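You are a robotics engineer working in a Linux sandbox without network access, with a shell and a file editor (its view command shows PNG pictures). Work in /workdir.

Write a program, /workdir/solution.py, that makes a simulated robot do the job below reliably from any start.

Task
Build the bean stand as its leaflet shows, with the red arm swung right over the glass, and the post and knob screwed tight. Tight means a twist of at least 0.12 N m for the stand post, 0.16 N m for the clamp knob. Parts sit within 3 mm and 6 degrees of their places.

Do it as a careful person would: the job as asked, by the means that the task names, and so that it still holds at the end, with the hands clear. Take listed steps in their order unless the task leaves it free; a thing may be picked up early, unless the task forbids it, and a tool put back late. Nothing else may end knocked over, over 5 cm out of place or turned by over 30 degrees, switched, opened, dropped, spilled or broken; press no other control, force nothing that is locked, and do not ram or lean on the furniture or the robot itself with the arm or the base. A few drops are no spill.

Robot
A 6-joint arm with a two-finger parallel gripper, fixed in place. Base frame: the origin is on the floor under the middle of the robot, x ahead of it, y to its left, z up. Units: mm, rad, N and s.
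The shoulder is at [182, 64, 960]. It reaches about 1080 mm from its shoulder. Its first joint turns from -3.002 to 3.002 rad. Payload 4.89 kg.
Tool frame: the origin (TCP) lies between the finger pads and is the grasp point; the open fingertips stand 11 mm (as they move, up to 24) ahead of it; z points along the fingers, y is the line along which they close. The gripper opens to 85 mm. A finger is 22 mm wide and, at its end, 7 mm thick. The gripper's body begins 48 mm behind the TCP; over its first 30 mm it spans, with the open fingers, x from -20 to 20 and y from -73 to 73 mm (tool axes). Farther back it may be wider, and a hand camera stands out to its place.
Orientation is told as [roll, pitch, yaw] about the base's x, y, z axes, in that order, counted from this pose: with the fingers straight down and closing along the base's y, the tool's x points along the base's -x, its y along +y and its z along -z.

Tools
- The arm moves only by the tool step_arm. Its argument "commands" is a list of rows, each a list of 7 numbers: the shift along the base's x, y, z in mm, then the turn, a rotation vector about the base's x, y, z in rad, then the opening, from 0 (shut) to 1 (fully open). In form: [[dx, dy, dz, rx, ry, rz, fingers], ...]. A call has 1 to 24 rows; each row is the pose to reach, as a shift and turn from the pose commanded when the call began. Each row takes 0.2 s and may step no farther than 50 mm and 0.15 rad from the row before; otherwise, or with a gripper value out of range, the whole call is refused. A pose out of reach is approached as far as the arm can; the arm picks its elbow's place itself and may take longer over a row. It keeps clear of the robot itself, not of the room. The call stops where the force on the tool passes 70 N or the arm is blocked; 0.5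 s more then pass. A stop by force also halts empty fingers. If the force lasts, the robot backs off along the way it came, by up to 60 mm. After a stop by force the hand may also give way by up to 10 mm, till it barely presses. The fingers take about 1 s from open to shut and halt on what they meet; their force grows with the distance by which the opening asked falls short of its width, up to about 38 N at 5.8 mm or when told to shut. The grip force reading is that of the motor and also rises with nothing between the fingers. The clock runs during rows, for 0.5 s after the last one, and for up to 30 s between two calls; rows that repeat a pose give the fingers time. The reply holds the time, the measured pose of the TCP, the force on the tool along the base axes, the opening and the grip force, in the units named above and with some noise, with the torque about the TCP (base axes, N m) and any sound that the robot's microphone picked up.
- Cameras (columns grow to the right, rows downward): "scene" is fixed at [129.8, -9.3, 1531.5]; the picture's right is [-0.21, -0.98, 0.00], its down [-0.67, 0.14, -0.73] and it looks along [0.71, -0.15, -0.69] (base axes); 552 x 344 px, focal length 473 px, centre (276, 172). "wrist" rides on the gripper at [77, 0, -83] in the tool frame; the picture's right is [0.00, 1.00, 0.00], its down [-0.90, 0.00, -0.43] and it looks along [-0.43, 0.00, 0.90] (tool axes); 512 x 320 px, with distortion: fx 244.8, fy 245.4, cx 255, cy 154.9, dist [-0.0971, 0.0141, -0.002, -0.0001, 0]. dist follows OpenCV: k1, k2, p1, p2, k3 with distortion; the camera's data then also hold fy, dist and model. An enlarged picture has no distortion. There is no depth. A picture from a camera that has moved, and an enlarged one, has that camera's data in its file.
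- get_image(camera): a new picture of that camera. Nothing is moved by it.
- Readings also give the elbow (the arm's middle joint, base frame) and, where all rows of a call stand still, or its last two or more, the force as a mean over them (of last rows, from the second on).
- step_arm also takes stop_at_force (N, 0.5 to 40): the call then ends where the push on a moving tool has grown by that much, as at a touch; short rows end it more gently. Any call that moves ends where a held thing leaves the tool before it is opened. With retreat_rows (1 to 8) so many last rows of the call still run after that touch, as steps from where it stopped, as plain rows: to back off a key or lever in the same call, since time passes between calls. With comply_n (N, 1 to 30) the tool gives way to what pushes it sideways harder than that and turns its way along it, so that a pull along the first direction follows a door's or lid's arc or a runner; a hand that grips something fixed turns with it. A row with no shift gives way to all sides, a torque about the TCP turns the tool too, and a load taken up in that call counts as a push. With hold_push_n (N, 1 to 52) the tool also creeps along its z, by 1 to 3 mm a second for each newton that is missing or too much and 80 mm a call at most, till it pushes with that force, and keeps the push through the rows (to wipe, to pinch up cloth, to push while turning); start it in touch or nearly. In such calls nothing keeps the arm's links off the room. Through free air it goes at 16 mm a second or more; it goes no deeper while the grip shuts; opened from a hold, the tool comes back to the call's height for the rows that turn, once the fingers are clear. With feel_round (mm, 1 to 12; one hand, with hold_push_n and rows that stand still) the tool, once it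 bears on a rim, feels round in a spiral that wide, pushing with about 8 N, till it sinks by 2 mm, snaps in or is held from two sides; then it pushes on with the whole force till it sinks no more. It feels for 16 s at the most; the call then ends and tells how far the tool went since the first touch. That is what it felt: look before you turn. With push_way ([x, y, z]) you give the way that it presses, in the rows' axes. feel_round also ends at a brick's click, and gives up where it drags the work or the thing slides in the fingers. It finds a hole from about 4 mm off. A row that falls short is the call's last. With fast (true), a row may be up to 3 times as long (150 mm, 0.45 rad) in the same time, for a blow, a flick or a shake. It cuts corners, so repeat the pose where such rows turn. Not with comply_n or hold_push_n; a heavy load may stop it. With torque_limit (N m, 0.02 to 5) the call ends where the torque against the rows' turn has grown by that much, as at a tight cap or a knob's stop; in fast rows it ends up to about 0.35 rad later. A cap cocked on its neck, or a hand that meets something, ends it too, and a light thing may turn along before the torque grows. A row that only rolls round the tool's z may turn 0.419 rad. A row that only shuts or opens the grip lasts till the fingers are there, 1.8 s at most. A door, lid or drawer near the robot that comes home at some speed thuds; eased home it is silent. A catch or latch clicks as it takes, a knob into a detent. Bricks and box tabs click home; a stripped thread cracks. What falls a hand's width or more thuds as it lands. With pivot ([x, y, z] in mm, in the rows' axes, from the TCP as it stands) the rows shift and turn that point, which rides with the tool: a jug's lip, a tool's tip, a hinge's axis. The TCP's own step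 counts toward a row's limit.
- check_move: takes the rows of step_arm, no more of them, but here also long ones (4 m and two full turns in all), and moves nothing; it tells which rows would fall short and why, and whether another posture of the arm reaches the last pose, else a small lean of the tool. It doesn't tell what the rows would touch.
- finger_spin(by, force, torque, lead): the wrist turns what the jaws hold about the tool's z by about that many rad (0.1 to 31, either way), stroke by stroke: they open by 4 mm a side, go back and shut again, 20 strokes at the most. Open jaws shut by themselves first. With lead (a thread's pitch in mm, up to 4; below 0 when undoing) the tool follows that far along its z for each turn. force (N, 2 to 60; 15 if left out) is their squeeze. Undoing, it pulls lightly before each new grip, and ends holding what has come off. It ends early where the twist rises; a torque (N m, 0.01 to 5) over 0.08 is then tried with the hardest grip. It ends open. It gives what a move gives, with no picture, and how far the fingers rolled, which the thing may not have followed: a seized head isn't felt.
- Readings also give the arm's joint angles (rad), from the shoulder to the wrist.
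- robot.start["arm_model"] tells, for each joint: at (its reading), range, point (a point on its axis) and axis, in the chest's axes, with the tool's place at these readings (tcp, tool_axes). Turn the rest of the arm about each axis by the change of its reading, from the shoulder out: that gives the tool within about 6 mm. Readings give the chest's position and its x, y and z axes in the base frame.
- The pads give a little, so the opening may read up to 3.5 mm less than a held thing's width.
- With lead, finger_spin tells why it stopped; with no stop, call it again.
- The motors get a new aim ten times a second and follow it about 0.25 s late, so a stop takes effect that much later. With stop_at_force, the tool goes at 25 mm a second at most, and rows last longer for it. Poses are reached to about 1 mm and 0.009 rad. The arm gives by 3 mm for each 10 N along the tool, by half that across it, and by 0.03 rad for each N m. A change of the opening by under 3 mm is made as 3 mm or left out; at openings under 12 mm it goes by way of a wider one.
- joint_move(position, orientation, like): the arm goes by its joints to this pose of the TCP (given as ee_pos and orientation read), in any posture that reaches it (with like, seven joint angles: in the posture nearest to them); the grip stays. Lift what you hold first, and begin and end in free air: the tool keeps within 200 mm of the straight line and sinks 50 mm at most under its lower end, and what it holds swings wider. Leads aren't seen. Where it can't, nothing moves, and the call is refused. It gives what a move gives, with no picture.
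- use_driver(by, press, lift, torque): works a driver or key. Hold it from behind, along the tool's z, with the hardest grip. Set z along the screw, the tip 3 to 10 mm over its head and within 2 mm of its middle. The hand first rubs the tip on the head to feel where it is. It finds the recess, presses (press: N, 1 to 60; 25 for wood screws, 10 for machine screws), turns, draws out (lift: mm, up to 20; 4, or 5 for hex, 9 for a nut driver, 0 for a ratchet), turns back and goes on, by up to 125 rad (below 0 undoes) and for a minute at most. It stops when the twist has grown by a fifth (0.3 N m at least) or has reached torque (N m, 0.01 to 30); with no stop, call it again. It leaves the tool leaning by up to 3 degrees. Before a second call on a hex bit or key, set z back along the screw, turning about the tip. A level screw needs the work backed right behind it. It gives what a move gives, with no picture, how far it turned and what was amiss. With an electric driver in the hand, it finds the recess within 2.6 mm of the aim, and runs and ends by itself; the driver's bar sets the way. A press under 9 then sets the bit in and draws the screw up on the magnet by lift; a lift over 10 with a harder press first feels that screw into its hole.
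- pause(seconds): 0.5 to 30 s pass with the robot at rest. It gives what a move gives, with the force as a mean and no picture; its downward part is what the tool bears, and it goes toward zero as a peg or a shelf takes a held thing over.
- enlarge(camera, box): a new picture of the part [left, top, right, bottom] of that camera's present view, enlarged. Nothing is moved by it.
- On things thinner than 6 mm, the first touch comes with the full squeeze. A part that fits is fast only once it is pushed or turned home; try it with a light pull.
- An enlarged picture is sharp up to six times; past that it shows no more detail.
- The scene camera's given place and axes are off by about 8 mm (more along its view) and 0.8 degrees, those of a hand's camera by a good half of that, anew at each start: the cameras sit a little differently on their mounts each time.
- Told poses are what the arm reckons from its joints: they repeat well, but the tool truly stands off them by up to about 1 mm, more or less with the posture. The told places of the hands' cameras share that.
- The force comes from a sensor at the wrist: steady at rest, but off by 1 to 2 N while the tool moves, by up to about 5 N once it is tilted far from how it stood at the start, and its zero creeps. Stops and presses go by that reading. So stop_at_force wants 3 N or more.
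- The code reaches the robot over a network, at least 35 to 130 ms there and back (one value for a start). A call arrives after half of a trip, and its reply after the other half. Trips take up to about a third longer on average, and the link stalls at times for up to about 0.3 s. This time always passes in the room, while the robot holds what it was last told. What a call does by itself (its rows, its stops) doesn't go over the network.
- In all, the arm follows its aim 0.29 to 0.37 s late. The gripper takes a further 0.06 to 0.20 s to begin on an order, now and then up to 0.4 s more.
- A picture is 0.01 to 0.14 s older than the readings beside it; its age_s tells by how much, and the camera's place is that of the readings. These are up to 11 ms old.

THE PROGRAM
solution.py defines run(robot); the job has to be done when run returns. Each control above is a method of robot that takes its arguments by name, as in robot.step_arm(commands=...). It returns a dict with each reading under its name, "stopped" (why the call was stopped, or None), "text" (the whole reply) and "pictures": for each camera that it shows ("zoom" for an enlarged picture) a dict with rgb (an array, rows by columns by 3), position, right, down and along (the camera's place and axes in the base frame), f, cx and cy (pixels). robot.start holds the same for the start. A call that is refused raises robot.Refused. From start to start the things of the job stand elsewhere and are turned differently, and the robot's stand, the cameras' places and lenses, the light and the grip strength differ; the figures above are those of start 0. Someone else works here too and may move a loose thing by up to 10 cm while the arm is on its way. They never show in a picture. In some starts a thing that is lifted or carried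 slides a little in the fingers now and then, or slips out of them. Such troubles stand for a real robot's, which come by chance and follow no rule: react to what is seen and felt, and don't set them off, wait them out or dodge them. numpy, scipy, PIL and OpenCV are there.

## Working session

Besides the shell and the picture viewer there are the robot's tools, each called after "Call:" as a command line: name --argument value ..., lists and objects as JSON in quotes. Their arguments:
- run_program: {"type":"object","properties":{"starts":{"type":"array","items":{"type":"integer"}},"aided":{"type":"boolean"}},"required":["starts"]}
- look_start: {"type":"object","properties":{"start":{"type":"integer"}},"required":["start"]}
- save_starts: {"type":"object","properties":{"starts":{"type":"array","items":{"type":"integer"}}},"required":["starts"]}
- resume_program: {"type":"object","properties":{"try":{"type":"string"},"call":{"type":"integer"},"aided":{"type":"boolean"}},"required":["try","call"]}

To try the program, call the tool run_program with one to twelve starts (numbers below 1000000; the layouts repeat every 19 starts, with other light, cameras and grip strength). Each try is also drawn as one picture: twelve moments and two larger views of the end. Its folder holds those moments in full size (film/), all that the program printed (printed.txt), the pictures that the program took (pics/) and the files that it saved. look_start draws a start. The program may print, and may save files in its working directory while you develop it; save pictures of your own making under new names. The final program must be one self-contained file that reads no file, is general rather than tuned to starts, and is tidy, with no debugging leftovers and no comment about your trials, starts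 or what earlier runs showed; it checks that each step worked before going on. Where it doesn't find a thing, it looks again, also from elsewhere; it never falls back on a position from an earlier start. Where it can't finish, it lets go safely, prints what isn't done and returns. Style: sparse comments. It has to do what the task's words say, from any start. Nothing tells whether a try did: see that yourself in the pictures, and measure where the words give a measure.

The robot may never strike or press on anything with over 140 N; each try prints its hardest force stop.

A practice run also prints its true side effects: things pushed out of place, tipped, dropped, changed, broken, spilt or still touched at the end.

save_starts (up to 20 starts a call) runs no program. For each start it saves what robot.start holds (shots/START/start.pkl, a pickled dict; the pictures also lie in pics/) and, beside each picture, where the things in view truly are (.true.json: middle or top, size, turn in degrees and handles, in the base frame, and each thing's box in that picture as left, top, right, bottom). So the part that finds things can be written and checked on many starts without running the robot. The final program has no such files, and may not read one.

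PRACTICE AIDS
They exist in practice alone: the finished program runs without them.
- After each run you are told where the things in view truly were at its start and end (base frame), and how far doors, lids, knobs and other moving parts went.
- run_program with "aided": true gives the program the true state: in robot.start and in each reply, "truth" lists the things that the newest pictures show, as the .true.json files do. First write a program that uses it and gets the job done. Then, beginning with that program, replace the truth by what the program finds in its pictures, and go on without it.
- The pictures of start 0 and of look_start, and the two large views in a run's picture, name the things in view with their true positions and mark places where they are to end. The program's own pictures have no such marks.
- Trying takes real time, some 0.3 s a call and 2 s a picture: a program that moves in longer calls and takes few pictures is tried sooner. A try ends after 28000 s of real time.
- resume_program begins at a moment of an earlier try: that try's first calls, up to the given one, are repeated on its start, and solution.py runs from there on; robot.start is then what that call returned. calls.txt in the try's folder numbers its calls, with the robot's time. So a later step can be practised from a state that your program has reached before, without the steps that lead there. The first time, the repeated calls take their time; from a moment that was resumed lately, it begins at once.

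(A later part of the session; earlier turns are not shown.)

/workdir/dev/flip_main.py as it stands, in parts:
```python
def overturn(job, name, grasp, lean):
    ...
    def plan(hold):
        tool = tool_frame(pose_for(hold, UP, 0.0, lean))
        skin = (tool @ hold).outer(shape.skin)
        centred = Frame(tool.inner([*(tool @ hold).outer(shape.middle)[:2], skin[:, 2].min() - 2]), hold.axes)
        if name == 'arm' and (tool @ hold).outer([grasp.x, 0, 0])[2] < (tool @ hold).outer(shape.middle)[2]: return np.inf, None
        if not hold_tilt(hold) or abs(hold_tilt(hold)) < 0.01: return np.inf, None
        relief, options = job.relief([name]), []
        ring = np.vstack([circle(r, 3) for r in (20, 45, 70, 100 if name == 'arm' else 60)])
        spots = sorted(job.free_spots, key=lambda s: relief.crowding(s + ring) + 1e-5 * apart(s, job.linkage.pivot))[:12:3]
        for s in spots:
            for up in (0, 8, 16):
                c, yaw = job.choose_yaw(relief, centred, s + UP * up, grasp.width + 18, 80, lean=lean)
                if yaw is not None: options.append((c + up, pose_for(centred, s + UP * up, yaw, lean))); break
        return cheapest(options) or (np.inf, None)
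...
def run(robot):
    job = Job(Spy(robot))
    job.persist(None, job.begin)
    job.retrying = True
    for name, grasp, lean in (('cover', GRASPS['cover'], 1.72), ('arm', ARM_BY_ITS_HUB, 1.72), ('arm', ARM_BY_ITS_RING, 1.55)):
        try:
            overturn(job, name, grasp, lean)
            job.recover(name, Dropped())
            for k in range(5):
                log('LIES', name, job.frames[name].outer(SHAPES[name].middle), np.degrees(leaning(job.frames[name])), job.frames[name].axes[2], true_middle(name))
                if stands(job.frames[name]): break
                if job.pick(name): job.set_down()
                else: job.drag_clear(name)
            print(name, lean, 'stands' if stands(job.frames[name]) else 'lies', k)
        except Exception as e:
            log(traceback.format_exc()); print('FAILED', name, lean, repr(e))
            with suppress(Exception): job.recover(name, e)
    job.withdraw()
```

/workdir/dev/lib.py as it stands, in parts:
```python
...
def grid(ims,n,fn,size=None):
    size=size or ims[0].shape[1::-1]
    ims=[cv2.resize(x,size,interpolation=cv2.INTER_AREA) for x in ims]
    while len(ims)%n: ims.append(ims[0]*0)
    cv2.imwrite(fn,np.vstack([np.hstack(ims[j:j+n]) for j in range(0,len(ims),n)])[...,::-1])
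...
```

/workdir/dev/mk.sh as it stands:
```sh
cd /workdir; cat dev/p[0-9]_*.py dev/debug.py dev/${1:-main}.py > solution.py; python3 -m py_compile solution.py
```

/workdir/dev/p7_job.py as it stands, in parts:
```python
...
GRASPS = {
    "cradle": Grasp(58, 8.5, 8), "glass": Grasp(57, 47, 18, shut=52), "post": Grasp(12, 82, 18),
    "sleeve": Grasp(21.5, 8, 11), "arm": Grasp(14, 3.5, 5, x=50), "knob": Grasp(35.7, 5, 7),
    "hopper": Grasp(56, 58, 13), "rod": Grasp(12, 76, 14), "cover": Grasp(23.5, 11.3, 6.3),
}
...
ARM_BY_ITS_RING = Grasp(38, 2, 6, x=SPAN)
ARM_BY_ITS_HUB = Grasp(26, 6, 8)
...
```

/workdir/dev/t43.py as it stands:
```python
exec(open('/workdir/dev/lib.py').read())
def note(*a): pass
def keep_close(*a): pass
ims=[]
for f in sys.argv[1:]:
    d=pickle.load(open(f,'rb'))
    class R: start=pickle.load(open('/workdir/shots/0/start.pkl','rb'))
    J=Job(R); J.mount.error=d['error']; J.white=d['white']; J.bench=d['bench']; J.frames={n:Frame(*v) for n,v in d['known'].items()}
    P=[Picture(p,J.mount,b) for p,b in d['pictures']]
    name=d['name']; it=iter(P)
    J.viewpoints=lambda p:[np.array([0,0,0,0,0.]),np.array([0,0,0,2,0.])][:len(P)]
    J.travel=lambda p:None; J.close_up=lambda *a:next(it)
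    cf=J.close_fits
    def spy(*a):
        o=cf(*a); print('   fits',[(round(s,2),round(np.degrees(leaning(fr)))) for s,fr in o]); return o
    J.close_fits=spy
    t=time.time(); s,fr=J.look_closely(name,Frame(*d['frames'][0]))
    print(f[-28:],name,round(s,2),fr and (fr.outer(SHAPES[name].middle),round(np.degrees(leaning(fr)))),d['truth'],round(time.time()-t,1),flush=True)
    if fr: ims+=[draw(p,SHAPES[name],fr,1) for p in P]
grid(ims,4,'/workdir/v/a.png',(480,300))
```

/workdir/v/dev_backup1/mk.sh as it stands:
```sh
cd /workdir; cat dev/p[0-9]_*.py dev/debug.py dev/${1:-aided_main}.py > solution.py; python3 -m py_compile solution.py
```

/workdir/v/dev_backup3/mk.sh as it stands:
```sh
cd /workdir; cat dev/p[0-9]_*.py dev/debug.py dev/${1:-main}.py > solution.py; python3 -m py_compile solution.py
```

Call:
run_program --starts '[10880,2,8]' --aided true

```text
start 10880: the program ran to its end; ended at 747 s after 315 calls; force stops 0; side effects: none; picture: runs/063_start10880/film.png
truly, at the start (base frame, mm): stand base middle [903.0, 67.0, 741.0], turned -63.0 degrees; glass cradle middle [1070.0, -40.0, 742.0], turned 26.0 degrees; measuring glass middle [920.0, -193.0, 763.0], turned -80.0 degrees; spacer sleeve middle [624.0, 65.0, 745.0], turned -28.0 degrees; swing arm middle [795.0, -4.0, 741.0], turned -52.0 degrees; bean hopper middle [643.0, 173.0, 772.0], turned 52.0 degrees; stopper rod middle [720.0, 140.0, 806.0], turned -45.0 degrees; hopper cover middle [786.0, -119.0, 742.0], turned 149.0 degrees; stand post middle [679.0, 99.0, 800.0], turned -45.0 degrees; clamp knob middle [723.0, -70.0, 741.0], turned -39.0 degrees; blue bulb adapter middle [528.0, 172.0, 777.0], turned -45.0 degrees; green bulb adapter middle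 [585.0, 228.0, 777.0], turned -45.0 degrees; red bulb middle [467.0, 233.0, 772.0], turned -45.0 degrees; blue bulb middle [524.0, 289.0, 772.0], turned -45.0 degrees; dome night light middle [407.0, 293.0, 773.0], turned -45.0 degrees; yellow bulb adapter middle [463.0, 350.0, 777.0], turned -45.0 degrees
truly, at the end (base frame, mm): stand base middle [903.0, 67.0, 741.0], turned -63.0 degrees; glass cradle middle [1070.0, -40.0, 742.0], turned 26.0 degrees; measuring glass middle [920.0, -193.0, 763.0], turned -80.0 degrees; spacer sleeve middle [624.0, 65.0, 745.0], turned -28.0 degrees; swing arm middle [734.0, 31.0, 741.0], turned 69.0 degrees; bean hopper middle [643.0, 173.0, 772.0], turned 52.0 degrees; stopper rod middle [720.0, 140.0, 806.0], turned -45.0 degrees; hopper cover middle [810.0, -91.0, 742.0], turned 49.0 degrees; stand post middle [679.0, 99.0, 800.0], turned -45.0 degrees; clamp knob middle [723.0, -70.0, 741.0], turned -39.0 degrees; green bulb adapter middle [585.0, 228.0, 777.0], turned -45.0 degrees; blue bulb adapter middle [528.0, 172.0, 777.0], turned -45.0 degrees; blue bulb middle [524.0, 289.0, 772.0], turned -45.0 degrees
truly, parts that move: brown mailer left inner wall turns from 90 (shut) to 0 (open) degrees: 0 at the start, 0 to 0 on the way, 0 at the end; brown mailer left wall top turns from 90 (shut) to 0 (open) degrees: 0 at the start, 0 to 0 on the way, 0 at the end; brown mailer left front ear turns from 90 (shut) to 0 (open) degrees: -0 at the start, -0 to -0 on the way, -0 at the end; brown mailer left outer wall turns from 90 (shut) to 0 (open) degrees: -0 at the start, -0 to -0 on the way, -0 at the end
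cover 1.72 stands 0
arm 1.72 stands 1
FAILED arm 1.55 Trouble('the fingers met something on the way down to the arm')

start 2: the program ran to its end; ended at 697 s after 303 calls; force stops 0; side effects: none; picture: runs/063_start2/film.png
truly, at the start (base frame, mm): stand base middle [869.0, -2.0, 741.0], turned -50.0 degrees; glass cradle middle [999.0, -150.0, 742.0], turned -169.0 degrees; measuring glass middle [842.0, -130.0, 763.0], turned 124.0 degrees; spacer sleeve middle [724.0, 14.0, 745.0], turned -174.0 degrees; swing arm middle [683.0, -67.0, 741.0], turned -45.0 degrees; bean hopper middle [666.0, 215.0, 772.0], turned -55.0 degrees; stopper rod middle [649.0, 69.0, 806.0], turned -45.0 degrees; hopper cover middle [877.0, -272.0, 742.0], turned 2.0 degrees; stand post middle [608.0, 28.0, 800.0], turned -45.0 degrees; clamp knob middle [725.0, -210.0, 741.0], turned 147.0 degrees; green bulb adapter middle [514.0, 158.0, 777.0], turned -45.0 degrees; blue bulb adapter middle [457.0, 101.0, 777.0], turned -45.0 degrees; blue bulb middle [453.0, 218.0, 772.0], turned -45.0 degrees; red bulb middle [397.0, 162.0, 772.0], turned -45.0 degrees; yellow bulb adapter middle [392.0, 279.0, 777.0], turned -45.0 degrees; dome night light middle [336.0, 223.0, 773.0], turned -45.0 degrees
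truly, at the end (base frame, mm): stand base middle [869.0, -2.0, 741.0], turned -50.0 degrees; glass cradle middle [999.0, -150.0, 742.0], turned -169.0 degrees; measuring glass middle [842.0, -130.0, 763.0], turned 124.0 degrees; spacer sleeve middle [724.0, 14.0, 745.0], turned -174.0 degrees; swing arm middle [689.0, -181.0, 741.0], turned -101.0 degrees; bean hopper middle [666.0, 215.0, 772.0], turned -55.0 degrees; stopper rod middle [649.0, 69.0, 806.0], turned -45.0 degrees; hopper cover middle [869.0, -222.0, 742.0], turned -111.0 degrees; stand post middle [608.0, 28.0, 800.0], turned -45.0 degrees; clamp knob middle [725.0, -210.0, 741.0], turned 147.0 degrees
truly, parts that move: brown mailer left inner wall turns from 90 (shut) to 0 (open) degrees: 0 at the start, 0 to 0 on the way, 0 at the end; brown mailer left wall top turns from 90 (shut) to 0 (open) degrees: 0 at the start, 0 to 0 on the way, 0 at the end; brown mailer left outer wall turns from 90 (shut) to 0 (open) degrees: -0 at the start, -0 to -0 on the way, -0 at the end; brown mailer left front ear turns from 90 (shut) to 0 (open) degrees: -0 at the start, -0 to -0 on the way, -0 at the end
cover 1.72 stands 0
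FAILED arm 1.72 NoWay('no way to take the arm')
arm 1.55 stands 1

start 8: the program ran to its end; ended at 864 s after 346 calls; force stops 0; side effects: none; picture: runs/063_start8/film.png
truly, at the start (base frame, mm): stand base middle [752.0, 150.0, 741.0], turned -53.0 degrees; glass cradle middle [970.0, -49.0, 742.0], turned -31.0 degrees; measuring glass middle [871.0, -65.0, 763.0], turned 133.0 degrees; spacer sleeve middle [566.0, 107.0, 745.0], turned -89.0 degrees; swing arm middle [712.0, 7.0, 741.0], turned -73.0 degrees; bean hopper middle [535.0, 262.0, 772.0], turned 5.0 degrees; stopper rod middle [578.0, 211.0, 806.0], turned -45.0 degrees; hopper cover middle [674.0, -107.0, 742.0], turned -171.0 degrees; stand post middle [537.0, 170.0, 800.0], turned -45.0 degrees; clamp knob middle [608.0, -28.0, 741.0], turned -172.0 degrees; blue bulb adapter middle [387.0, 243.0, 777.0], turned -45.0 degrees; green bulb adapter middle [443.0, 299.0, 777.0], turned -45.0 degrees
truly, at the end (base frame, mm): stand base middle [752.0, 150.0, 741.0], turned -53.0 degrees; glass cradle middle [970.0, -49.0, 742.0], turned -31.0 degrees; measuring glass middle [871.0, -65.0, 763.0], turned 133.0 degrees; spacer sleeve middle [566.0, 107.0, 745.0], turned -89.0 degrees; swing arm middle [685.0, -62.0, 741.0], turned -100.0 degrees; bean hopper middle [535.0, 262.0, 772.0], turned 5.0 degrees; hopper cover middle [740.0, -118.0, 742.0], turned 100.0 degrees; stand post middle [537.0, 170.0, 800.0], turned -45.0 degrees; clamp knob middle [608.0, -28.0, 741.0], turned -172.0 degrees; fuse box middle [884.0, -205.0, 739.0], turned 39.0 degrees; lens box middle [951.0, -138.0, 739.0], turned 43.0 degrees
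truly, parts that move: brown mailer left inner wall turns from 90 (shut) to 0 (open) degrees: 0 at the start, 0 to 0 on the way, 0 at the end; brown mailer left wall top turns from 90 (shut) to 0 (open) degrees: 0 at the start, 0 to 0 on the way, 0 at the end; brown mailer left front ear turns from 90 (shut) to 0 (open) degrees: -0 at the start, -0 to -0 on the way, -0 at the end; brown mailer left outer wall turns from 90 (shut) to 0 (open) degrees: -0 at the start, -0 to -0 on the way, -0 at the end
cover 1.72 stands 0
arm 1.72 stands 1
arm 1.55 stands 1
```

```bash
cd /workdir && for s in 10880 2 8; do echo == $s; grep -v "find\|neighbour\|TRUTH\|bench\|calibrated" runs/063_start$s/log.txt | cut -c1-260 | tail -52; done
```

```text
== 10880
  [1] measure cover [ 785.43 -118.04  731.04] 0.88 [0. 0.] [ 0.23  1.06 -0.13]
  [2] measure cover [ 785.16 -118.02  731.48] 0.81 [0. 0.] [-0.27  0.02  0.44]
gripped cover [ 0.12  0.38 -0.13] 23.5 24.3 [-0.35 -0.42]
OVERTURNED cover [ 791.74 -134.9   772.56   -2.02    1.3 ] [([810.0, -91.0, 742.0], [57.0, 57.0, 24.0], [730.0, 754.0])]
  relocate cover [(1.88, array([809., -92., 743.]), 0), (1.53, array([807., -91., 743.]), 180), (0.82, array([800., -90., 748.]), 140), (0.7, array([809., -96., 743.]), 0), (0.65, array([809., -92., 743.]), 0), (0.57, array([809., -92., 743.]), 180), (0.4, arr
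  [3] close cover [809.67 -90.89 731.12] 0.79 0.0
LIES cover [809.66 -90.89 743.12] 0.0 [0. 0. 1.] [([810.0, -91.0, 742.0], [57.0, 57.0, 24.0], [730.0, 754.0])]
  [4] measure arm [762.57  38.66 731.35] 0.92 [0. 0.] [ 1.07 -0.26  0.18]
  [5] measure arm [762.59  38.61 731.51] 0.9 [0. 0.] [ 0.02 -0.05  0.16]
gripped arm [0.26 0.02 0.66] 26.0 23.8 [2.23 0.42]
SOUND 179 step_arm 383.3 ['heard: thud']
OVERTURNED arm [714.01  -9.44 854.69  -0.09  -1.3 ] [([689.0, -11.0, 738.0], [132.0, 38.0, 22.0], [722.0, 754.0])]
  relocate arm [(1.72, array([689., -11., 742.]), 0), (1.65, array([688., -11., 739.]), 176), (0.96, array([681., -10., 742.]), 0), (0.85, array([683., -10., 739.]), 176), (0.77, array([686.,  -4., 747.]), 90), (0.73, array([686., -10., 747.]), 90), (0.58, arr
  [6] close arm [636.32  -8.3  753.74] 0.78 175.73
LIES arm [688.33 -10.54 738.97] 175.73 [-0.07 -0.02 -1.  ] [([689.0, -11.0, 738.0], [132.0, 38.0, 22.0], [722.0, 754.0])]
gripped arm [ 0.13 -0.13  0.2 ] 26.0 23.8 [-0.05 -0.5 ]
set down arm [-0.32 -0.3  -0.68] 71.74 [-1.74  1.32]
SOUND 246 step_arm 558.3 ['heard: thud']
  [7] close arm [776.38 -36.92 730.97] 0.69 0.0
LIES arm [784.1   15.49 741.97] 0.0 [0. 0. 1.] [([784.0, 15.0, 741.0], [132.0, 38.0, 22.0], [730.0, 752.0])]
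  [8] measure arm [776.51 -37.2  731.48] 0.94 [0. 0.] [ 0.13 -0.27  0.51]
Traceback (most recent call last):
  File "solution.py", line 2204, in run
    overturn(job, name, grasp, lean)
    ~~~~~~~~^^^^^^^^^^^^^^^^^^^^^^^^
  File "solution.py", line 2191, in overturn
    job.straddle(name, hold, yaw, grasp.width + 22); job.close_on(name, grasp, hold)
    ~~~~~~~~~~~~^^^^^^^^^^^^^^^^^^^^^^^^^^^^^^^^^^^
  File "solution.py", line 1727, in straddle
    self.come_down(name, goal)
    ~~~~~~~~~~~~~~^^^^^^^^^^^^
  File "solution.py", line 1714, in come_down
    raise Trouble(f"the fingers met something on the way down to the {name}")
<run_path>.Trouble: the fingers met something on the way down to the arm

  relocate arm [(1.74, array([733.,  31., 742.]), 0), (1.53, array([732.,  30., 739.]), 176), (0.92, array([729.,  25., 742.]), 0), (0.84, array([730.,  27., 739.]), 176), (0.62, array([733.,  33., 747.]), 90), (0.6, array([733.,  31., 742.]), 0), (0.57, array
  [9] close arm [714.94 -18.2  731.13] 0.78 0.0
== 2
  [1] measure cover [ 876.41 -273.    730.35] 0.87 [0. 0.] [1.21 2.2  0.06]
  [2] measure cover [ 876.46 -272.67  730.59] 0.82 [0. 0.] [0.05 0.33 0.23]
gripped cover [ 0.47 -0.37  0.03] 23.7 37.0 [-0.48 -0.42]
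OVERTURNED cover [ 830.7  -254.67  771.69   -2.27    1.3 ] [([869.0, -222.0, 742.0], [57.0, 57.0, 24.0], [730.0, 754.0])]
  relocate cover [(1.8, array([ 868., -226.,  742.]), 0), (1.57, array([ 865., -223.,  742.]), 180), (1.02, array([ 859., -218.,  747.]), 140), (0.56, array([ 861., -223.,  742.]), 0), (0.56, array([ 868., -225.,  742.]), 0), (0.49, array([ 866., -223.,  742.]
  [3] close cover [ 868.26 -223.7   730.62] 0.77 0.0
LIES cover [ 868.25 -223.7   742.62] 0.0 [0. 0. 1.] [([869.0, -222.0, 742.0], [57.0, 57.0, 24.0], [730.0, 754.0])]
Traceback (most recent call last):
  File "solution.py", line 2204, in run
    overturn(job, name, grasp, lean)
    ~~~~~~~~^^^^^^^^^^^^^^^^^^^^^^^^
  File "solution.py", line 2190, in overturn
    hold, yaw = job.choose_grasp(name, grasp, 22, lambda h: plan(h)[0])
                ~~~~~~~~~~~~~~~~^^^^^^^^^^^^^^^^^^^^^^^^^^^^^^^^^^^^^^^
  File "solution.py", line 1646, in choose_grasp
    raise NoWay(f"no way to take the {name}")
<run_path>.NoWay: no way to take the arm

  relocate arm [(0.96, array([682., -69., 741.]), 0), (0.57, array([682., -69., 741.]), 0), (0.54, array([682., -69., 738.]), 176), (0.19, array([683., -61., 746.]), 90), (0.19, array([680., -70., 746.]), 90), (0.18, array([405., 129., 746.]), 90), (0.18, arra
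  [4] close arm [645.68 -30.7  730.39] 0.78 0.0
  [5] measure arm [645.49 -30.45 730.76] 0.87 [0. 0.] [-0.19  0.25  0.37]
  [6] measure arm [645.79 -30.19 730.97] 0.93 [0. 0.] [0.3  0.26 0.2 ]
gripped arm [ 0.58  1.74 -0.25] 38.0 35.3 [-0.79  0.3 ]
OVERTURNED arm [ 673.46 -111.5   850.78   -0.26   -1.25] [([669.0, -176.0, 746.0], [132.0, 38.0, 22.0], [723.0, 769.0])]
  relocate arm [(1.18, array([ 672., -179.,  746.]), 90), (0.91, array([ 668., -179.,  746.]), 90), (0.76, array([ 673., -171.,  741.]), 0), (0.76, array([ 672., -184.,  746.]), 90), (0.72, array([ 675., -173.,  738.]), 176), (0.7, array([ 672., -177.,  738.])
  [7] close arm [ 693.74 -128.58  744.35] 0.79 90.37
LIES arm [ 668.9  -176.56  747.3 ] 90.37 [ 0.06  1.   -0.01] [([669.0, -176.0, 746.0], [132.0, 38.0, 22.0], [723.0, 769.0])]
dragging arm [ 0.29 -0.95 -2.03 -0.01 -0.01] [ 43.34 -12.1    0.  ] [-0.3, 0.2, 0.4]
  [8] close arm [ 698.46 -130.22  730.84] 0.78 0.0
LIES arm [ 688.34 -182.23  741.84] 0.0 [0. 0. 1.] [([689.0, -181.0, 741.0], [132.0, 38.0, 22.0], [730.0, 752.0])]
== 8
  relocate cover [(0.55, array([ 671., -109.,  743.]), 0), (0.24, array([ 672., -109.,  743.]), 0), (0.2, array([ 670., -104.,  743.]), 180), (0.13, array([ 668., -102.,  748.]), 140)] [([738.0, -168.0, 742.0], [57.0, 57.0, 24.0], [730.0, 754.0])]
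  nothing there
  relocate cover [(1.9, array([ 737., -171.,  743.]), 0), (1.56, array([ 725., -161.,  743.]), 180), (1.15, array([ 725., -156.,  748.]), 140), (0.59, array([ 737., -170.,  743.]), 0), (0.45, array([ 736., -169.,  743.]), 180), (0.3, array([ 675., -113.,  743.
  [1] close cover [ 738.57 -169.1   731.52] 0.77 0.0
  [2] measure cover [ 738.45 -168.96  731.36] 0.89 [0. 0.] [-0.12  0.14 -0.16]
  [3] measure cover [ 738.55 -169.16  731.55] 0.84 [0. 0.] [ 0.1  -0.21  0.19]
gripped cover [ 0.09 -0.23  0.02] 23.5 35.6 [-0.44 -0.42]
OVERTURNED cover [ 728.11 -153.86  772.47   -1.82    1.3 ] [([740.0, -118.0, 742.0], [57.0, 57.0, 24.0], [730.0, 754.0])]
  relocate cover [(1.85, array([ 739., -120.,  743.]), 0), (1.58, array([ 737., -117.,  743.]), 180), (0.98, array([ 734., -112.,  748.]), 140), (0.86, array([ 739., -119.,  743.]), 0), (0.61, array([ 739., -120.,  743.]), 0), (0.5, array([ 737., -117.,  743.]
  [4] close cover [ 740.69 -118.72  731.33] 0.76 0.0
LIES cover [ 740.68 -118.72  743.33] 0.0 [0. 0. 1.] [([740.0, -118.0, 742.0], [57.0, 57.0, 24.0], [730.0, 754.0])]
  [5] measure arm [696.73  56.61 731.27] 0.97 [0. 0.] [-0.35  0.17  0.2 ]
  [6] measure arm [696.48  56.04 731.44] 0.95 [0. 0.] [-0.25 -0.57  0.17]
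gripped arm [-0.45 -0.32 -0.38] 26.0 35.4 [-1.27 -0.42]
SOUND 217 step_arm 503.9 ['heard: thud']
OVERTURNED arm [631.53  27.71 854.6   -0.93   1.3 ] [([647.0, 4.0, 738.0], [132.0, 38.0, 22.0], [722.0, 754.0])]
  relocate arm [(1.48, array([647.,   4., 742.]), 0), (1.42, array([647.,   3., 739.]), 176), (0.73, array([651.,   3., 747.]), 90), (0.66, array([645.,  -2., 747.]), 90), (0.56, array([651.,   4., 747.]), 90), (0.52, array([647.,   4., 739.]), 176), (0.51, ar
  [7] close arm [676.9  -39.22 753.98] 0.76 175.07
LIES arm [647.53   3.65 738.88] 175.07 [-0.08  0.04 -1.  ] [([647.0, 4.0, 738.0], [132.0, 38.0, 22.0], [722.0, 754.0])]
gripped arm [0.13 0.12 0.39] 26.0 35.8 [-0.96  0.65]
set down arm [-0.44 -0.4  -0.64] 71.54 [-0.2  -1.16]
SOUND 272 step_arm 658.3 ['heard: thud']
  [8] close arm [627.46  20.2  731.59] 0.83 0.0
LIES arm [679.14   8.54 742.59] 0.0 [0. 0. 1.] [([679.0, 10.0, 741.0], [132.0, 38.0, 22.0], [730.0, 752.0])]
  [9] measure arm [627.71  20.51 731.72] 0.93 [0. 0.] [0.25 0.31 0.13]
  [10] measure arm [627.59  20.32 731.64] 0.89 [0. 0.] [-0.12 -0.2  -0.08]
gripped arm [ 0.15  0.12 -0.66] 38.1 36.3 [-0.22  0.3 ]
OVERTURNED arm [660.36  13.76 851.57  -0.2   -1.25] [([660.0, -57.0, 746.0], [132.0, 38.0, 22.0], [723.0, 769.0])]
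  relocate arm [(1.37, array([659., -58., 747.]), 90), (1.07, array([664., -59., 747.]), 90), (1.02, array([657., -57., 747.]), 90), (0.87, array([665., -50., 742.]), 0), (0.81, array([665., -52., 739.]), 176), (0.73, array([662., -58., 747.]), 90), (0.73, arr
  [11] close arm [682.77  -8.6  745.64] 0.75 90.23
LIES arm [661.06 -58.11 747.82] 90.23 [ 0.04  1.   -0.  ] [([660.0, -57.0, 746.0], [132.0, 38.0, 22.0], [723.0, 769.0])]
dragging arm [-0.26  0.1  -1.41 -0.    0.  ] [44.03 -9.3   0.  ] [0.4, 0.8, 0.3]
  [12] close arm [694.26 -10.72 731.76] 0.81 0.0
LIES arm [684.83 -62.86 742.76] 0.0 [0. 0. 1.] [([685.0, -62.0, 741.0], [132.0, 38.0, 22.0], [730.0, 752.0])]
```

```bash
cd /workdir && grep "TRUTH" runs/063_start10880/log.txt | cut -c1-200; grep -n "" runs/063_start10880/texts.txt | sed -n 254,272p | cut -c1-330
```

```text
254:254 step_arm 596.7 [791.9, 67.1, 821.1] [1.3, -0.4, 1.3] 60.1 {} []
255:255 enlarge None None None None {'camera': 'wrist', 'box': [86, 5, 421, 215]} []
256:256 step_arm 598.4 [791.7, 67.3, 786.0] [0.8, 0.0, 0.0] 60.1 {} []
257:257 step_arm 600.6 [792.1, 67.4, 761.0] [0.6, 0.0, 1.6] 60.5 {'stop_at_force': 6} ["stopped in row 2: the force on the tool changed by as much as was asked; the commanded pose now lies on the row's line, as far along as the tool got"]
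258:258 step_arm 601.9 [792.1, 67.4, 761.0] [0.8, -0.1, 0.7] 75.2 {} []
259:259 step_arm 605.7 [792.2, 66.8, 1079.5] [0.5, -0.2, 0.2] 75.2 {} []
260:260 step_arm 607.2 [792.1, 66.9, 1079.9] [1.1, 0.0, 0.4] 85.1 {} []
261:261 step_arm 608.2 [792.1, 66.9, 1079.9] [0.9, -0.2, 0.4] 85.1 {} []
262:262 step_arm 612.6 [456.1, -191.4, 1079.9] [0.4, 0.4, 0.0] 85.1 {} []
263:263 get_image None None None None {'camera': 'wrist'} []
264:264 step_arm 614.5 [489.1, -97.9, 1080.1] [0.3, -0.3, -0.3] 85.1 {} []
265:265 get_image None None None None {'camera': 'wrist'} []
266:266 step_arm 616.3 [500.5, 0.1, 1079.9] [0.2, -0.4, -0.3] 85.1 {} []
267:267 get_image None None None None {'camera': 'wrist'} []
268:268 step_arm 618.2 [489.1, 98.3, 1079.9] [0.8, 0.2, -1.2] 85.1 {} []
269:269 get_image None None None None {'camera': 'wrist'} []
270:270 step_arm 620.1 [456.1, 191.7, 1079.8] [0.6, -0.5, -0.7] 85.1 {} []
271:271 get_image None None None None {'camera': 'wrist'} []
272:272 step_arm 622.4 [600.7, 261.1, 1079.4] [0.3, 0.3, -0.8] 85.1 {} []
```

```bash
cd /workdir && python3 - <<'EOF'
s=open('dev/flip_main.py').read()
s=s.replace("(('cover', GRASPS['cover'], 1.72), ('arm', ARM_BY_ITS_HUB, 1.72), ('arm', ARM_BY_ITS_RING, 1.55))","(('cover', GRASPS['cover'], 2.02), ('cover', GRASPS['cover'], 1.92))").replace("(0, 8, 16)","(0, 8, 16, 30, 45, 60, 80, 100)")
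open('dev/flip_main.py','w').write(s)
EOF
sh dev/mk.sh flip_main
```

```text
(no output)
```

Call:
run_program --starts '[10880,4,9]' --aided true

```text
start 10880: the program ran to its end; ended at 611 s after 271 calls; force stops 0; side effects: none; picture: runs/064_start10880/film.png
truly, at the start (base frame, mm): stand base middle [903.0, 67.0, 741.0], turned -63.0 degrees; glass cradle middle [1070.0, -40.0, 742.0], turned 26.0 degrees; measuring glass middle [920.0, -193.0, 763.0], turned -80.0 degrees; spacer sleeve middle [624.0, 65.0, 745.0], turned -28.0 degrees; swing arm middle [795.0, -4.0, 741.0], turned -52.0 degrees; bean hopper middle [643.0, 173.0, 772.0], turned 52.0 degrees; stopper rod middle [720.0, 140.0, 806.0], turned -45.0 degrees; hopper cover middle [786.0, -119.0, 742.0], turned 149.0 degrees; stand post middle [679.0, 99.0, 800.0], turned -45.0 degrees; clamp knob middle [723.0, -70.0, 741.0], turned -39.0 degrees; blue bulb adapter middle [528.0, 172.0, 777.0], turned -45.0 degrees; green bulb adapter middle [585.0, 228.0, 777.0], turned -45.0 degrees; red bulb middle [467.0, 233.0, 772.0], turned -45.0 degrees; blue bulb middle [524.0, 289.0, 772.0], turned -45.0 degrees; dome night light middle [407.0, 293.0, 773.0], turned -45.0 degrees; yellow bulb adapter middle [463.0, 350.0, 777.0], turned -45.0 degrees
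truly, at the end (base frame, mm): stand base middle [903.0, 67.0, 741.0], turned -63.0 degrees; glass cradle middle [1070.0, -40.0, 742.0], turned 26.0 degrees; measuring glass middle [915.0, -198.0, 763.0], turned -79.0 degrees; spacer sleeve middle [624.0, 65.0, 745.0], turned -28.0 degrees; swing arm middle [795.0, -4.0, 741.0], turned -52.0 degrees; bean hopper middle [643.0, 173.0, 772.0], turned 52.0 degrees; stopper rod middle [720.0, 140.0, 806.0], turned -45.0 degrees; hopper cover middle [782.0, -97.0, 742.0], turned -137.0 degrees; stand post middle [679.0, 99.0, 800.0], turned -45.0 degrees; clamp knob middle [723.0, -70.0, 741.0], turned -39.0 degrees; fuse box middle [1025.0, -276.0, 739.0], turned 39.0 degrees
truly, parts that move: brown mailer left inner wall turns from 90 (shut) to 0 (open) degrees: 0 at the start, 0 to 0 on the way, 0 at the end; brown mailer left wall top turns from 90 (shut) to 0 (open) degrees: 0 at the start, 0 to 0 on the way, 0 at the end; brown mailer left front ear turns from 90 (shut) to 0 (open) degrees: -0 at the start, -0 to -0 on the way, -0 at the end; brown mailer left outer wall turns from 90 (shut) to 0 (open) degrees: -0 at the start, -0 to -0 on the way, -0 at the end; brown mailer left back ear turns from 90 (shut) to 0 (open) degrees: 0 at the start, 0 to 0 on the way, 0 at the end
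cover 2.02 stands 1
cover 1.92 stands 1

start 4: the program ran to its end; ended at 444 s after 195 calls; force stops 0; side effects: none; picture: runs/064_start4/film.png
truly, at the start (base frame, mm): stand base middle [791.0, 67.0, 741.0], turned -38.0 degrees; glass cradle middle [999.0, -140.0, 742.0], turned 173.0 degrees; measuring glass middle [951.0, -38.0, 763.0], turned -58.0 degrees; spacer sleeve middle [734.0, -44.0, 745.0], turned -5.0 degrees; swing arm middle [626.0, 12.0, 741.0], turned -59.0 degrees; bean hopper middle [506.0, 15.0, 772.0], turned 123.0 degrees; stopper rod middle [578.0, 140.0, 806.0], turned -45.0 degrees; hopper cover middle [783.0, -104.0, 742.0], turned 111.0 degrees; stand post middle [537.0, 99.0, 800.0], turned -45.0 degrees; clamp knob middle [687.0, -127.0, 741.0], turned -26.0 degrees; blue bulb adapter middle [387.0, 172.0, 777.0], turned -45.0 degrees; green bulb adapter middle [443.0, 228.0, 777.0], turned -45.0 degrees; red bulb middle [326.0, 233.0, 772.0], turned -45.0 degrees; blue bulb middle [383.0, 289.0, 772.0], turned -45.0 degrees; dome night light middle [265.0, 293.0, 773.0], turned -45.0 degrees
truly, at the end (base frame, mm): stand base middle [791.0, 67.0, 741.0], turned -38.0 degrees; glass cradle middle [999.0, -140.0, 742.0], turned 173.0 degrees; measuring glass middle [954.0, -27.0, 763.0], turned -56.0 degrees; spacer sleeve middle [734.0, -44.0, 745.0], turned -5.0 degrees; swing arm middle [626.0, 12.0, 741.0], turned -59.0 degrees; bean hopper middle [506.0, 15.0, 772.0], turned 123.0 degrees; stopper rod middle [578.0, 140.0, 806.0], turned -45.0 degrees; hopper cover middle [922.0, -96.0, 742.0], turned 47.0 degrees; stand post middle [537.0, 99.0, 800.0], turned -45.0 degrees;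 clamp knob middle [687.0, -127.0, 741.0], turned -26.0 degrees; lens box middle [951.0, -209.0, 739.0], turned 43.0 degrees; fuse box middle [884.0, -276.0, 739.0], turned 39.0 degrees; brown mailer left inner wall middle [946.0, -301.0, 731.0], turned to 0.0 degrees (shut 90.0, open 0.0); bean stand leaflet middle [898.0, 228.0, 863.0], turned -45.0 degrees; brown mailer left wall top middle [969.0, -324.0, 731.0], turned to 0.0 degrees (shut 90.0, open 0.0); brown mailer left back ear middle [1058.0, -293.0, 731.0], turned to 0.0 degrees (shut 90.0, open 0.0)
truly, parts that move: brown mailer left back ear turns from 90 (shut) to 0 (open) degrees: 0 at the start, 0 to 0 on the way, 0 at the end; brown mailer left lid wing turns from 90 (shut) to 0 (open) degrees: 0 at the start, 0 to 0 on the way, 0 at the end; brown mailer left inner wall turns from 90 (shut) to 0 (open) degrees: 0 at the start, 0 to 0 on the way, 0 at the end; brown mailer left wall top turns from 90 (shut) to 0 (open) degrees: 0 at the start, 0 to 0 on the way, 0 at the end; brown mailer left outer wall turns from 90 (shut) to 0 (open) degrees: -0 at the start, -0 to -0 on the way, -0 at the end; brown mailer left front ear turns from 90 (shut) to 0 (open) degrees: -0 at the start, -0 to -0 on the way, -0 at the end
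cover 2.02 stands 0
cover 1.92 stands 0

start 9: the program ran to its end; ended at 595 s after 267 calls; force stops 0; side effects: none; picture: runs/064_start9/film.png
truly, at the start (base frame, mm): stand base middle [860.0, 6.0, 741.0], turned 149.0 degrees; glass cradle middle [933.0, -220.0, 742.0], turned -63.0 degrees; measuring glass middle [796.0, -135.0, 763.0], turned -117.0 degrees; spacer sleeve middle [716.0, -164.0, 745.0], turned 88.0 degrees; swing arm middle [679.0, -61.0, 741.0], turned 14.0 degrees; bean hopper middle [521.0, 60.0, 772.0], turned -93.0 degrees; stopper rod middle [649.0, 69.0, 806.0], turned -45.0 degrees; hopper cover middle [1047.0, -192.0, 742.0], turned -67.0 degrees; stand post middle [608.0, 28.0, 800.0], turned -45.0 degrees; clamp knob middle [735.0, -227.0, 741.0], turned 132.0 degrees; blue bulb adapter middle [457.0, 101.0, 777.0], turned -45.0 degrees; green bulb adapter middle [514.0, 158.0, 777.0], turned -45.0 degrees; red bulb middle [397.0, 162.0, 772.0], turned -45.0 degrees
truly, at the end (base frame, mm): stand base middle [860.0, 6.0, 741.0], turned 149.0 degrees; glass cradle middle [933.0, -220.0, 742.0], turned -63.0 degrees; measuring glass middle [796.0, -135.0, 763.0], turned -117.0 degrees; spacer sleeve middle [716.0, -164.0, 745.0], turned 88.0 degrees; swing arm middle [679.0, -61.0, 741.0], turned 14.0 degrees; bean hopper middle [521.0, 60.0, 772.0], turned -93.0 degrees; stopper rod middle [649.0, 69.0, 806.0], turned -45.0 degrees; hopper cover middle [1055.0, -130.0, 746.0], turned 130.0 degrees; stand post middle [608.0, 28.0, 800.0], turned -45.0 degrees; clamp knob middle [735.0, -227.0, 741.0], turned 132.0 degrees; bean stand leaflet middle [970.0, 158.0, 863.0], turned -45.0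 degrees; lens box middle [1022.0, -279.0, 739.0], turned 43.0 degrees; fuse box middle [955.0, -346.0, 739.0], turned 39.0 degrees
truly, parts that move: brown mailer left inner wall turns from 90 (shut) to 0 (open) degrees: 0 at the start, 0 to 0 on the way, 0 at the end; brown mailer left back ear turns from 90 (shut) to 0 (open) degrees: 0 at the start, 0 to 0 on the way, 0 at the end; brown mailer left lid wing turns from 90 (shut) to 0 (open) degrees: 0 at the start, 0 to 0 on the way, 0 at the end; brown mailer left wall top turns from 90 (shut) to 0 (open) degrees: 0 at the start, 0 to 0 on the way, 0 at the end
cover 2.02 stands 0
FAILED cover 1.92 NoWay('no way to take the cover')
```

```bash
cd /workdir && for s in 10880 4 9; do echo == $s; grep -v "find\|neighbour\|bench\|calibrated" runs/064_start$s/log.txt | cut -c1-230 | tail -42; done
```

```text
== 10880
  [1] measure cover [ 785.76 -118.29  731.39] 0.97 [0. 0.] [0.56 0.41 0.14]
  [2] measure cover [ 785.2  -118.27  731.56] 0.97 [0. 0.] [-0.57  0.02  0.17]
gripped cover [ 0.23 -0.88 -0.47] 24.0 24.3 [-1.52  0.72]
OVERTURNED cover [ 777.17 -110.13  818.82   -0.07   -1.3 ] [([949.0, -156.0, 746.0], [57.0, 57.0, 24.0], [714.0, 778.0])]
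  relocate cover [(1.43, array([ 947., -154.,  748.]), 140), (0.55, array([ 932., -146.,  743.]), 180), (0.52, array([ 948., -154.,  748.]), 140), (0.48, array([ 941., -146.,  743.]), 0), (0.41, array([ 946., -161.,  743.]), 180),
  [3] close cover [ 946.93 -161.95  756.37] 0.46 140.82
  nothing there
  [4] close cover [477.3  222.34 759.33] 0.21 138.6
LIES cover [ 949.33 -154.75  747.08] 140.82 [-0.63 -0.   -0.78] [([949.0, -156.0, 746.0], [57.0, 57.0, 24.0], [714.0, 778.0])]
gripped cover [0.28 0.44 0.15] 56.3 23.3 [-1.89  0.  ]
set down cover [-0.76 -0.15 -0.67] 71.49 [-1.25  1.21]
  [5] close cover [ 786.95 -105.37  730.77] 0.76 0.0
LIES cover [ 786.94 -105.37  742.77] 0.0 [0. 0. 1.] [([787.0, -106.0, 742.0], [57.0, 57.0, 24.0], [730.0, 754.0])]
  [6] measure cover [ 787.06 -105.41  731.02] 0.97 [0. 0.] [ 0.1  -0.04  0.25]
  [7] measure cover [ 787.13 -105.3   731.19] 0.93 [0. 0.] [0.07 0.11 0.17]
gripped cover [-0.1  -0.17  0.48] 23.5 23.9 [-1.11  0.72]
OVERTURNED cover [ 797.34 -133.04  807.66    0.04   -1.2 ] [([921.0, -119.0, 742.0], [57.0, 57.0, 24.0], [730.0, 754.0])]
  relocate cover [(2.13, array([ 919., -119.,  743.]), 180), (1.64, array([ 921., -119.,  743.]), 0), (1.07, array([ 913., -114.,  748.]), 140), (0.65, array([ 920., -120.,  743.]), 180), (0.54, array([ 921., -120.,  743.]), 0), (
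  [8] close cover [ 920.31 -118.89  754.56] 0.6 178.31
LIES cover [ 920.65 -118.76  742.56] 178.31 [-0.03  0.01 -1.  ] [([921.0, -119.0, 742.0], [57.0, 57.0, 24.0], [730.0, 754.0])]
gripped cover [ 0.38 -0.12  0.63] 56.8 23.7 [-1.18 -0.65]
set down cover [-0.03  0.18 -1.42] 71.85 [-1.38  1.24]
  [9] close cover [781.42 -96.63 731.6 ] 0.74 0.0
LIES cover [781.41 -96.63 743.6 ] 0.0 [0. 0. 1.] [([782.0, -97.0, 742.0], [57.0, 57.0, 24.0], [730.0, 754.0])]
== 4
  [1] measure cover [ 782.8  -103.7   731.13] 0.96 [0. 0.] [ 0.9  -0.3   0.27]
  [2] measure cover [ 782.67 -103.48  731.17] 0.94 [0. 0.] [-0.13  0.21  0.04]
gripped cover [ 0.59 -0.8  -0.57] 24.0 37.3 [-1.5   0.72]
OVERTURNED cover [ 842.97 -130.99  818.42    0.47   -1.3 ] [([945.0, -84.0, 742.0], [57.0, 57.0, 24.0], [730.0, 754.0])]
  relocate cover [(1.77, array([943., -84., 743.]), 0), (1.35, array([931., -80., 743.]), 180), (0.76, array([931., -78., 748.]), 140), (0.62, array([944., -84., 743.]), 0), (0.46, array([938., -83., 743.]), 180), (0.3, array([ 88
  [3] close cover [944.62 -83.23 731.02] 0.73 0.0
LIES cover [944.6  -83.23 743.02] 0.0 [0. 0. 1.] [([945.0, -84.0, 742.0], [57.0, 57.0, 24.0], [730.0, 754.0])]
  [4] measure cover [944.3  -83.81 731.17] 0.97 [0. 0.] [-0.31 -0.58  0.15]
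  [5] measure cover [944.66 -83.63 731.16] 0.96 [0. 0.] [ 0.35  0.18 -0.01]
gripped cover [0.37 1.11 0.71] 23.2 36.7 [-2.19  0.72]
OVERTURNED cover [ 843.15 -130.9   807.26    0.47   -1.2 ] [([922.0, -96.0, 742.0], [57.0, 57.0, 24.0], [730.0, 754.0])]
  relocate cover [(1.87, array([921., -96., 743.]), 0), (1.42, array([918., -95., 743.]), 180), (0.86, array([910., -95., 748.]), 140), (0.65, array([921., -96., 743.]), 0), (0.51, array([917., -94., 743.]), 180), (0.32, array([91
  [6] close cover [922.46 -95.33 730.34] 0.78 0.0
LIES cover [922.45 -95.33 742.34] 0.0 [0. 0. 1.] [([922.0, -96.0, 742.0], [57.0, 57.0, 24.0], [730.0, 754.0])]
== 9
  [1] measure cover [1046.24 -191.77  730.42] 0.94 [0. 0.] [ 1.44 -1.27  0.01]
  [2] measure cover [1046.11 -191.57  730.31] 0.95 [0. 0.] [-0.13  0.2  -0.11]
gripped cover [-0.55 -0.41 -0.21] 23.2 37.6 [2.54 0.72]
OVERTURNED cover [ 939.43 -123.1   817.97    0.64   -1.3 ] [([1002.0, -65.0, 742.0], [57.0, 57.0, 24.0], [730.0, 754.0])]
  relocate cover [(1.66, array([999., -63., 742.]), 0), (1.54, array([986., -61., 742.]), 180), (0.83, array([986., -58., 747.]), 140), (0.63, array([1000.,  -64.,  742.]), 0), (0.56, array([997., -64., 742.]), 180), (0.34, array(
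  [3] close cover [1001.95  -64.43  729.74] 0.65 0.0
LIES cover [1001.94  -64.43  741.74] 0.0 [0. 0. 1.] [([1002.0, -65.0, 742.0], [57.0, 57.0, 24.0], [730.0, 754.0])]
  [4] measure cover [1002.19  -64.57  730.01] 0.84 [0. 0.] [ 0.24 -0.15  0.27]
  [5] measure cover [1002.21  -64.79  730.25] 0.93 [0. 0.] [ 0.02 -0.21  0.24]
gripped cover [-0.22 -0.15  0.44] 24.0 38.0 [-2.29  0.72]
OVERTURNED cover [ 939.6  -122.98  806.82    0.64   -1.2 ] [([1055.0, -130.0, 746.0], [57.0, 57.0, 24.0], [714.0, 778.0])]
  relocate cover [(0.96, array([1049., -128.,  747.]), 140), (0.58, array([1036., -119.,  742.]), 180), (0.48, array([1051., -127.,  742.]), 0), (0.38, array([1051., -128.,  747.]), 140), (0.34, array([397., 170., 747.]), 140), (0
  [6] close cover [1056.21 -135.3   756.31] 0.47 140.31
  nothing there
  nothing there
LIES cover [1053.86 -127.99  747.08] 140.31 [-0.64 -0.02 -0.77] [([1055.0, -130.0, 746.0], [57.0, 57.0, 24.0], [714.0, 778.0])]
Traceback (most recent call last):
  File "solution.py", line 2210, in run
    else: job.drag_clear(name)
          ~~~~~~~~~~~~~~^^^^^^
  File "solution.py", line 1789, in drag_clear
    raise NoWay(f"no way to take the {name}")
<run_path>.NoWay: no way to take the cover

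  relocate cover [(0.95, array([1050., -128.,  747.]), 140), (0.8, array([1051., -129.,  747.]), 140), (0.57, array([1036., -119.,  742.]), 180), (0.5, array([1051., -128.,  747.]), 140), (0.47, array([1053., -127.,  742.]), 0), (
  [7] close cover [1056.58 -135.29  755.55] 0.45 140.28
  nothing there
```

```bash
cd /workdir && grep -A2 "^dragging" runs/0[0-5]*/log.txt | cut -c1-200 | head -30; grep -B1 -A3 "'stop_at_force': 4" runs/063_start2/texts.txt | cut -c1-250 | tail -8; python3 dev/t43.py runs/064_start10880/close002.pkl runs/064_start10880/close007.pkl runs/064_start9/close005.pkl; python3 - <<'EOF'
exec(open('/workdir/dev/lib.py').read())
import cv2
ims=[cv2.imread(f)[...,::-1] for f in ['/workdir/runs/064_start10880/n003_close_cover.jpg','/workdir/runs/064_start10880/n008_close_cover.jpg','/workdir/runs/064_start9/n006_close_cover.jpg','/workdir/runs/063_start8/n007_close_arm.jpg']]
grid(ims,2,'/workdir/v/b.png',(900,562))
EOF
```

```text
runs/047_start74/log.txt:dragging sleeve [-0.14 -0.48 -1.58  0.    0.  ] [ -0. -45.   0.] [-0.1, -0.2, 0.9]
runs/047_start74/log.txt-  [2] close sleeve [658.12  39.11 740.55] 0.83 89.61
runs/047_start74/log.txt-gripped sleeve [-0.05 -0.07 -0.29] 22.0 27.9 [0.14 0.3 ]
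294 step_arm 666.0 [660.0, -223.7, 853.6] [-0.3, 0.8, 0.7] 0.0 {} []
295 step_arm 670.4 [660.4, -223.8, 791.3] [-0.3, 0.2, 0.4] 0.0 {'stop_at_force': 4} ["stopped in row 18: the force on the tool changed by as much as was asked; the commanded pose now lies on the row's line, as far along as the tool got"]
296 step_arm 673.5 [704.0, -235.8, 791.3] [-0.7, 0.3, 0.2] 0.0 {'stop_at_force': 10} []
297 step_arm 675.1 [703.6, -235.5, 851.9] [-0.2, 0.5, -0.1] 0.0 {} []
298 step_arm 677.1 [699.5, -185.7, 857.2] [-0.5, -0.1, 0.3] 0.0 {} []
   fits [(np.float64(0.45), 141), (np.float64(0.43), 141), (np.float64(0.21), 140), (np.float64(0.19), 141)]
   fits [(np.float64(0.46), 141), (np.float64(0.45), 141), (np.float64(0.43), 141), (np.float64(0.4), 140)]
/064_start10880/close002.pkl cover 0.46 (array([ 949.33, -154.75,  747.08]), 141) [([949.0, -156.0, 746.0], [57.0, 57.0, 24.0], [714.0, 778.0])] 6.7
   fits [(np.float64(0.6), 178), (np.float64(0.6), 178), (np.float64(0.44), 0), (np.float64(0.27), 140), (np.float64(0.25), 142), (np.float64(0.23), 141)]
/064_start10880/close007.pkl cover 0.6 (array([ 920.65, -118.76,  742.56]), 178) [([921.0, -119.0, 742.0], [57.0, 57.0, 24.0], [730.0, 754.0])] 1.4
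   fits [(np.float64(0.47), 140), (np.float64(0.46), 140), (np.float64(0.23), 141), (np.float64(0.17), 179), (np.float64(0.17), 141), (np.float64(0.11), 0)]
   fits [(np.float64(0.46), 140), (np.float64(0.45), 140), (np.float64(0.45), 140), (np.float64(0.41), 140)]
runs/064_start9/close005.pkl cover 0.47 (array([1053.86, -127.99,  747.08]), 140) [([1055.0, -130.0, 746.0], [57.0, 57.0, 24.0], [714.0, 778.0])] 6.5
```

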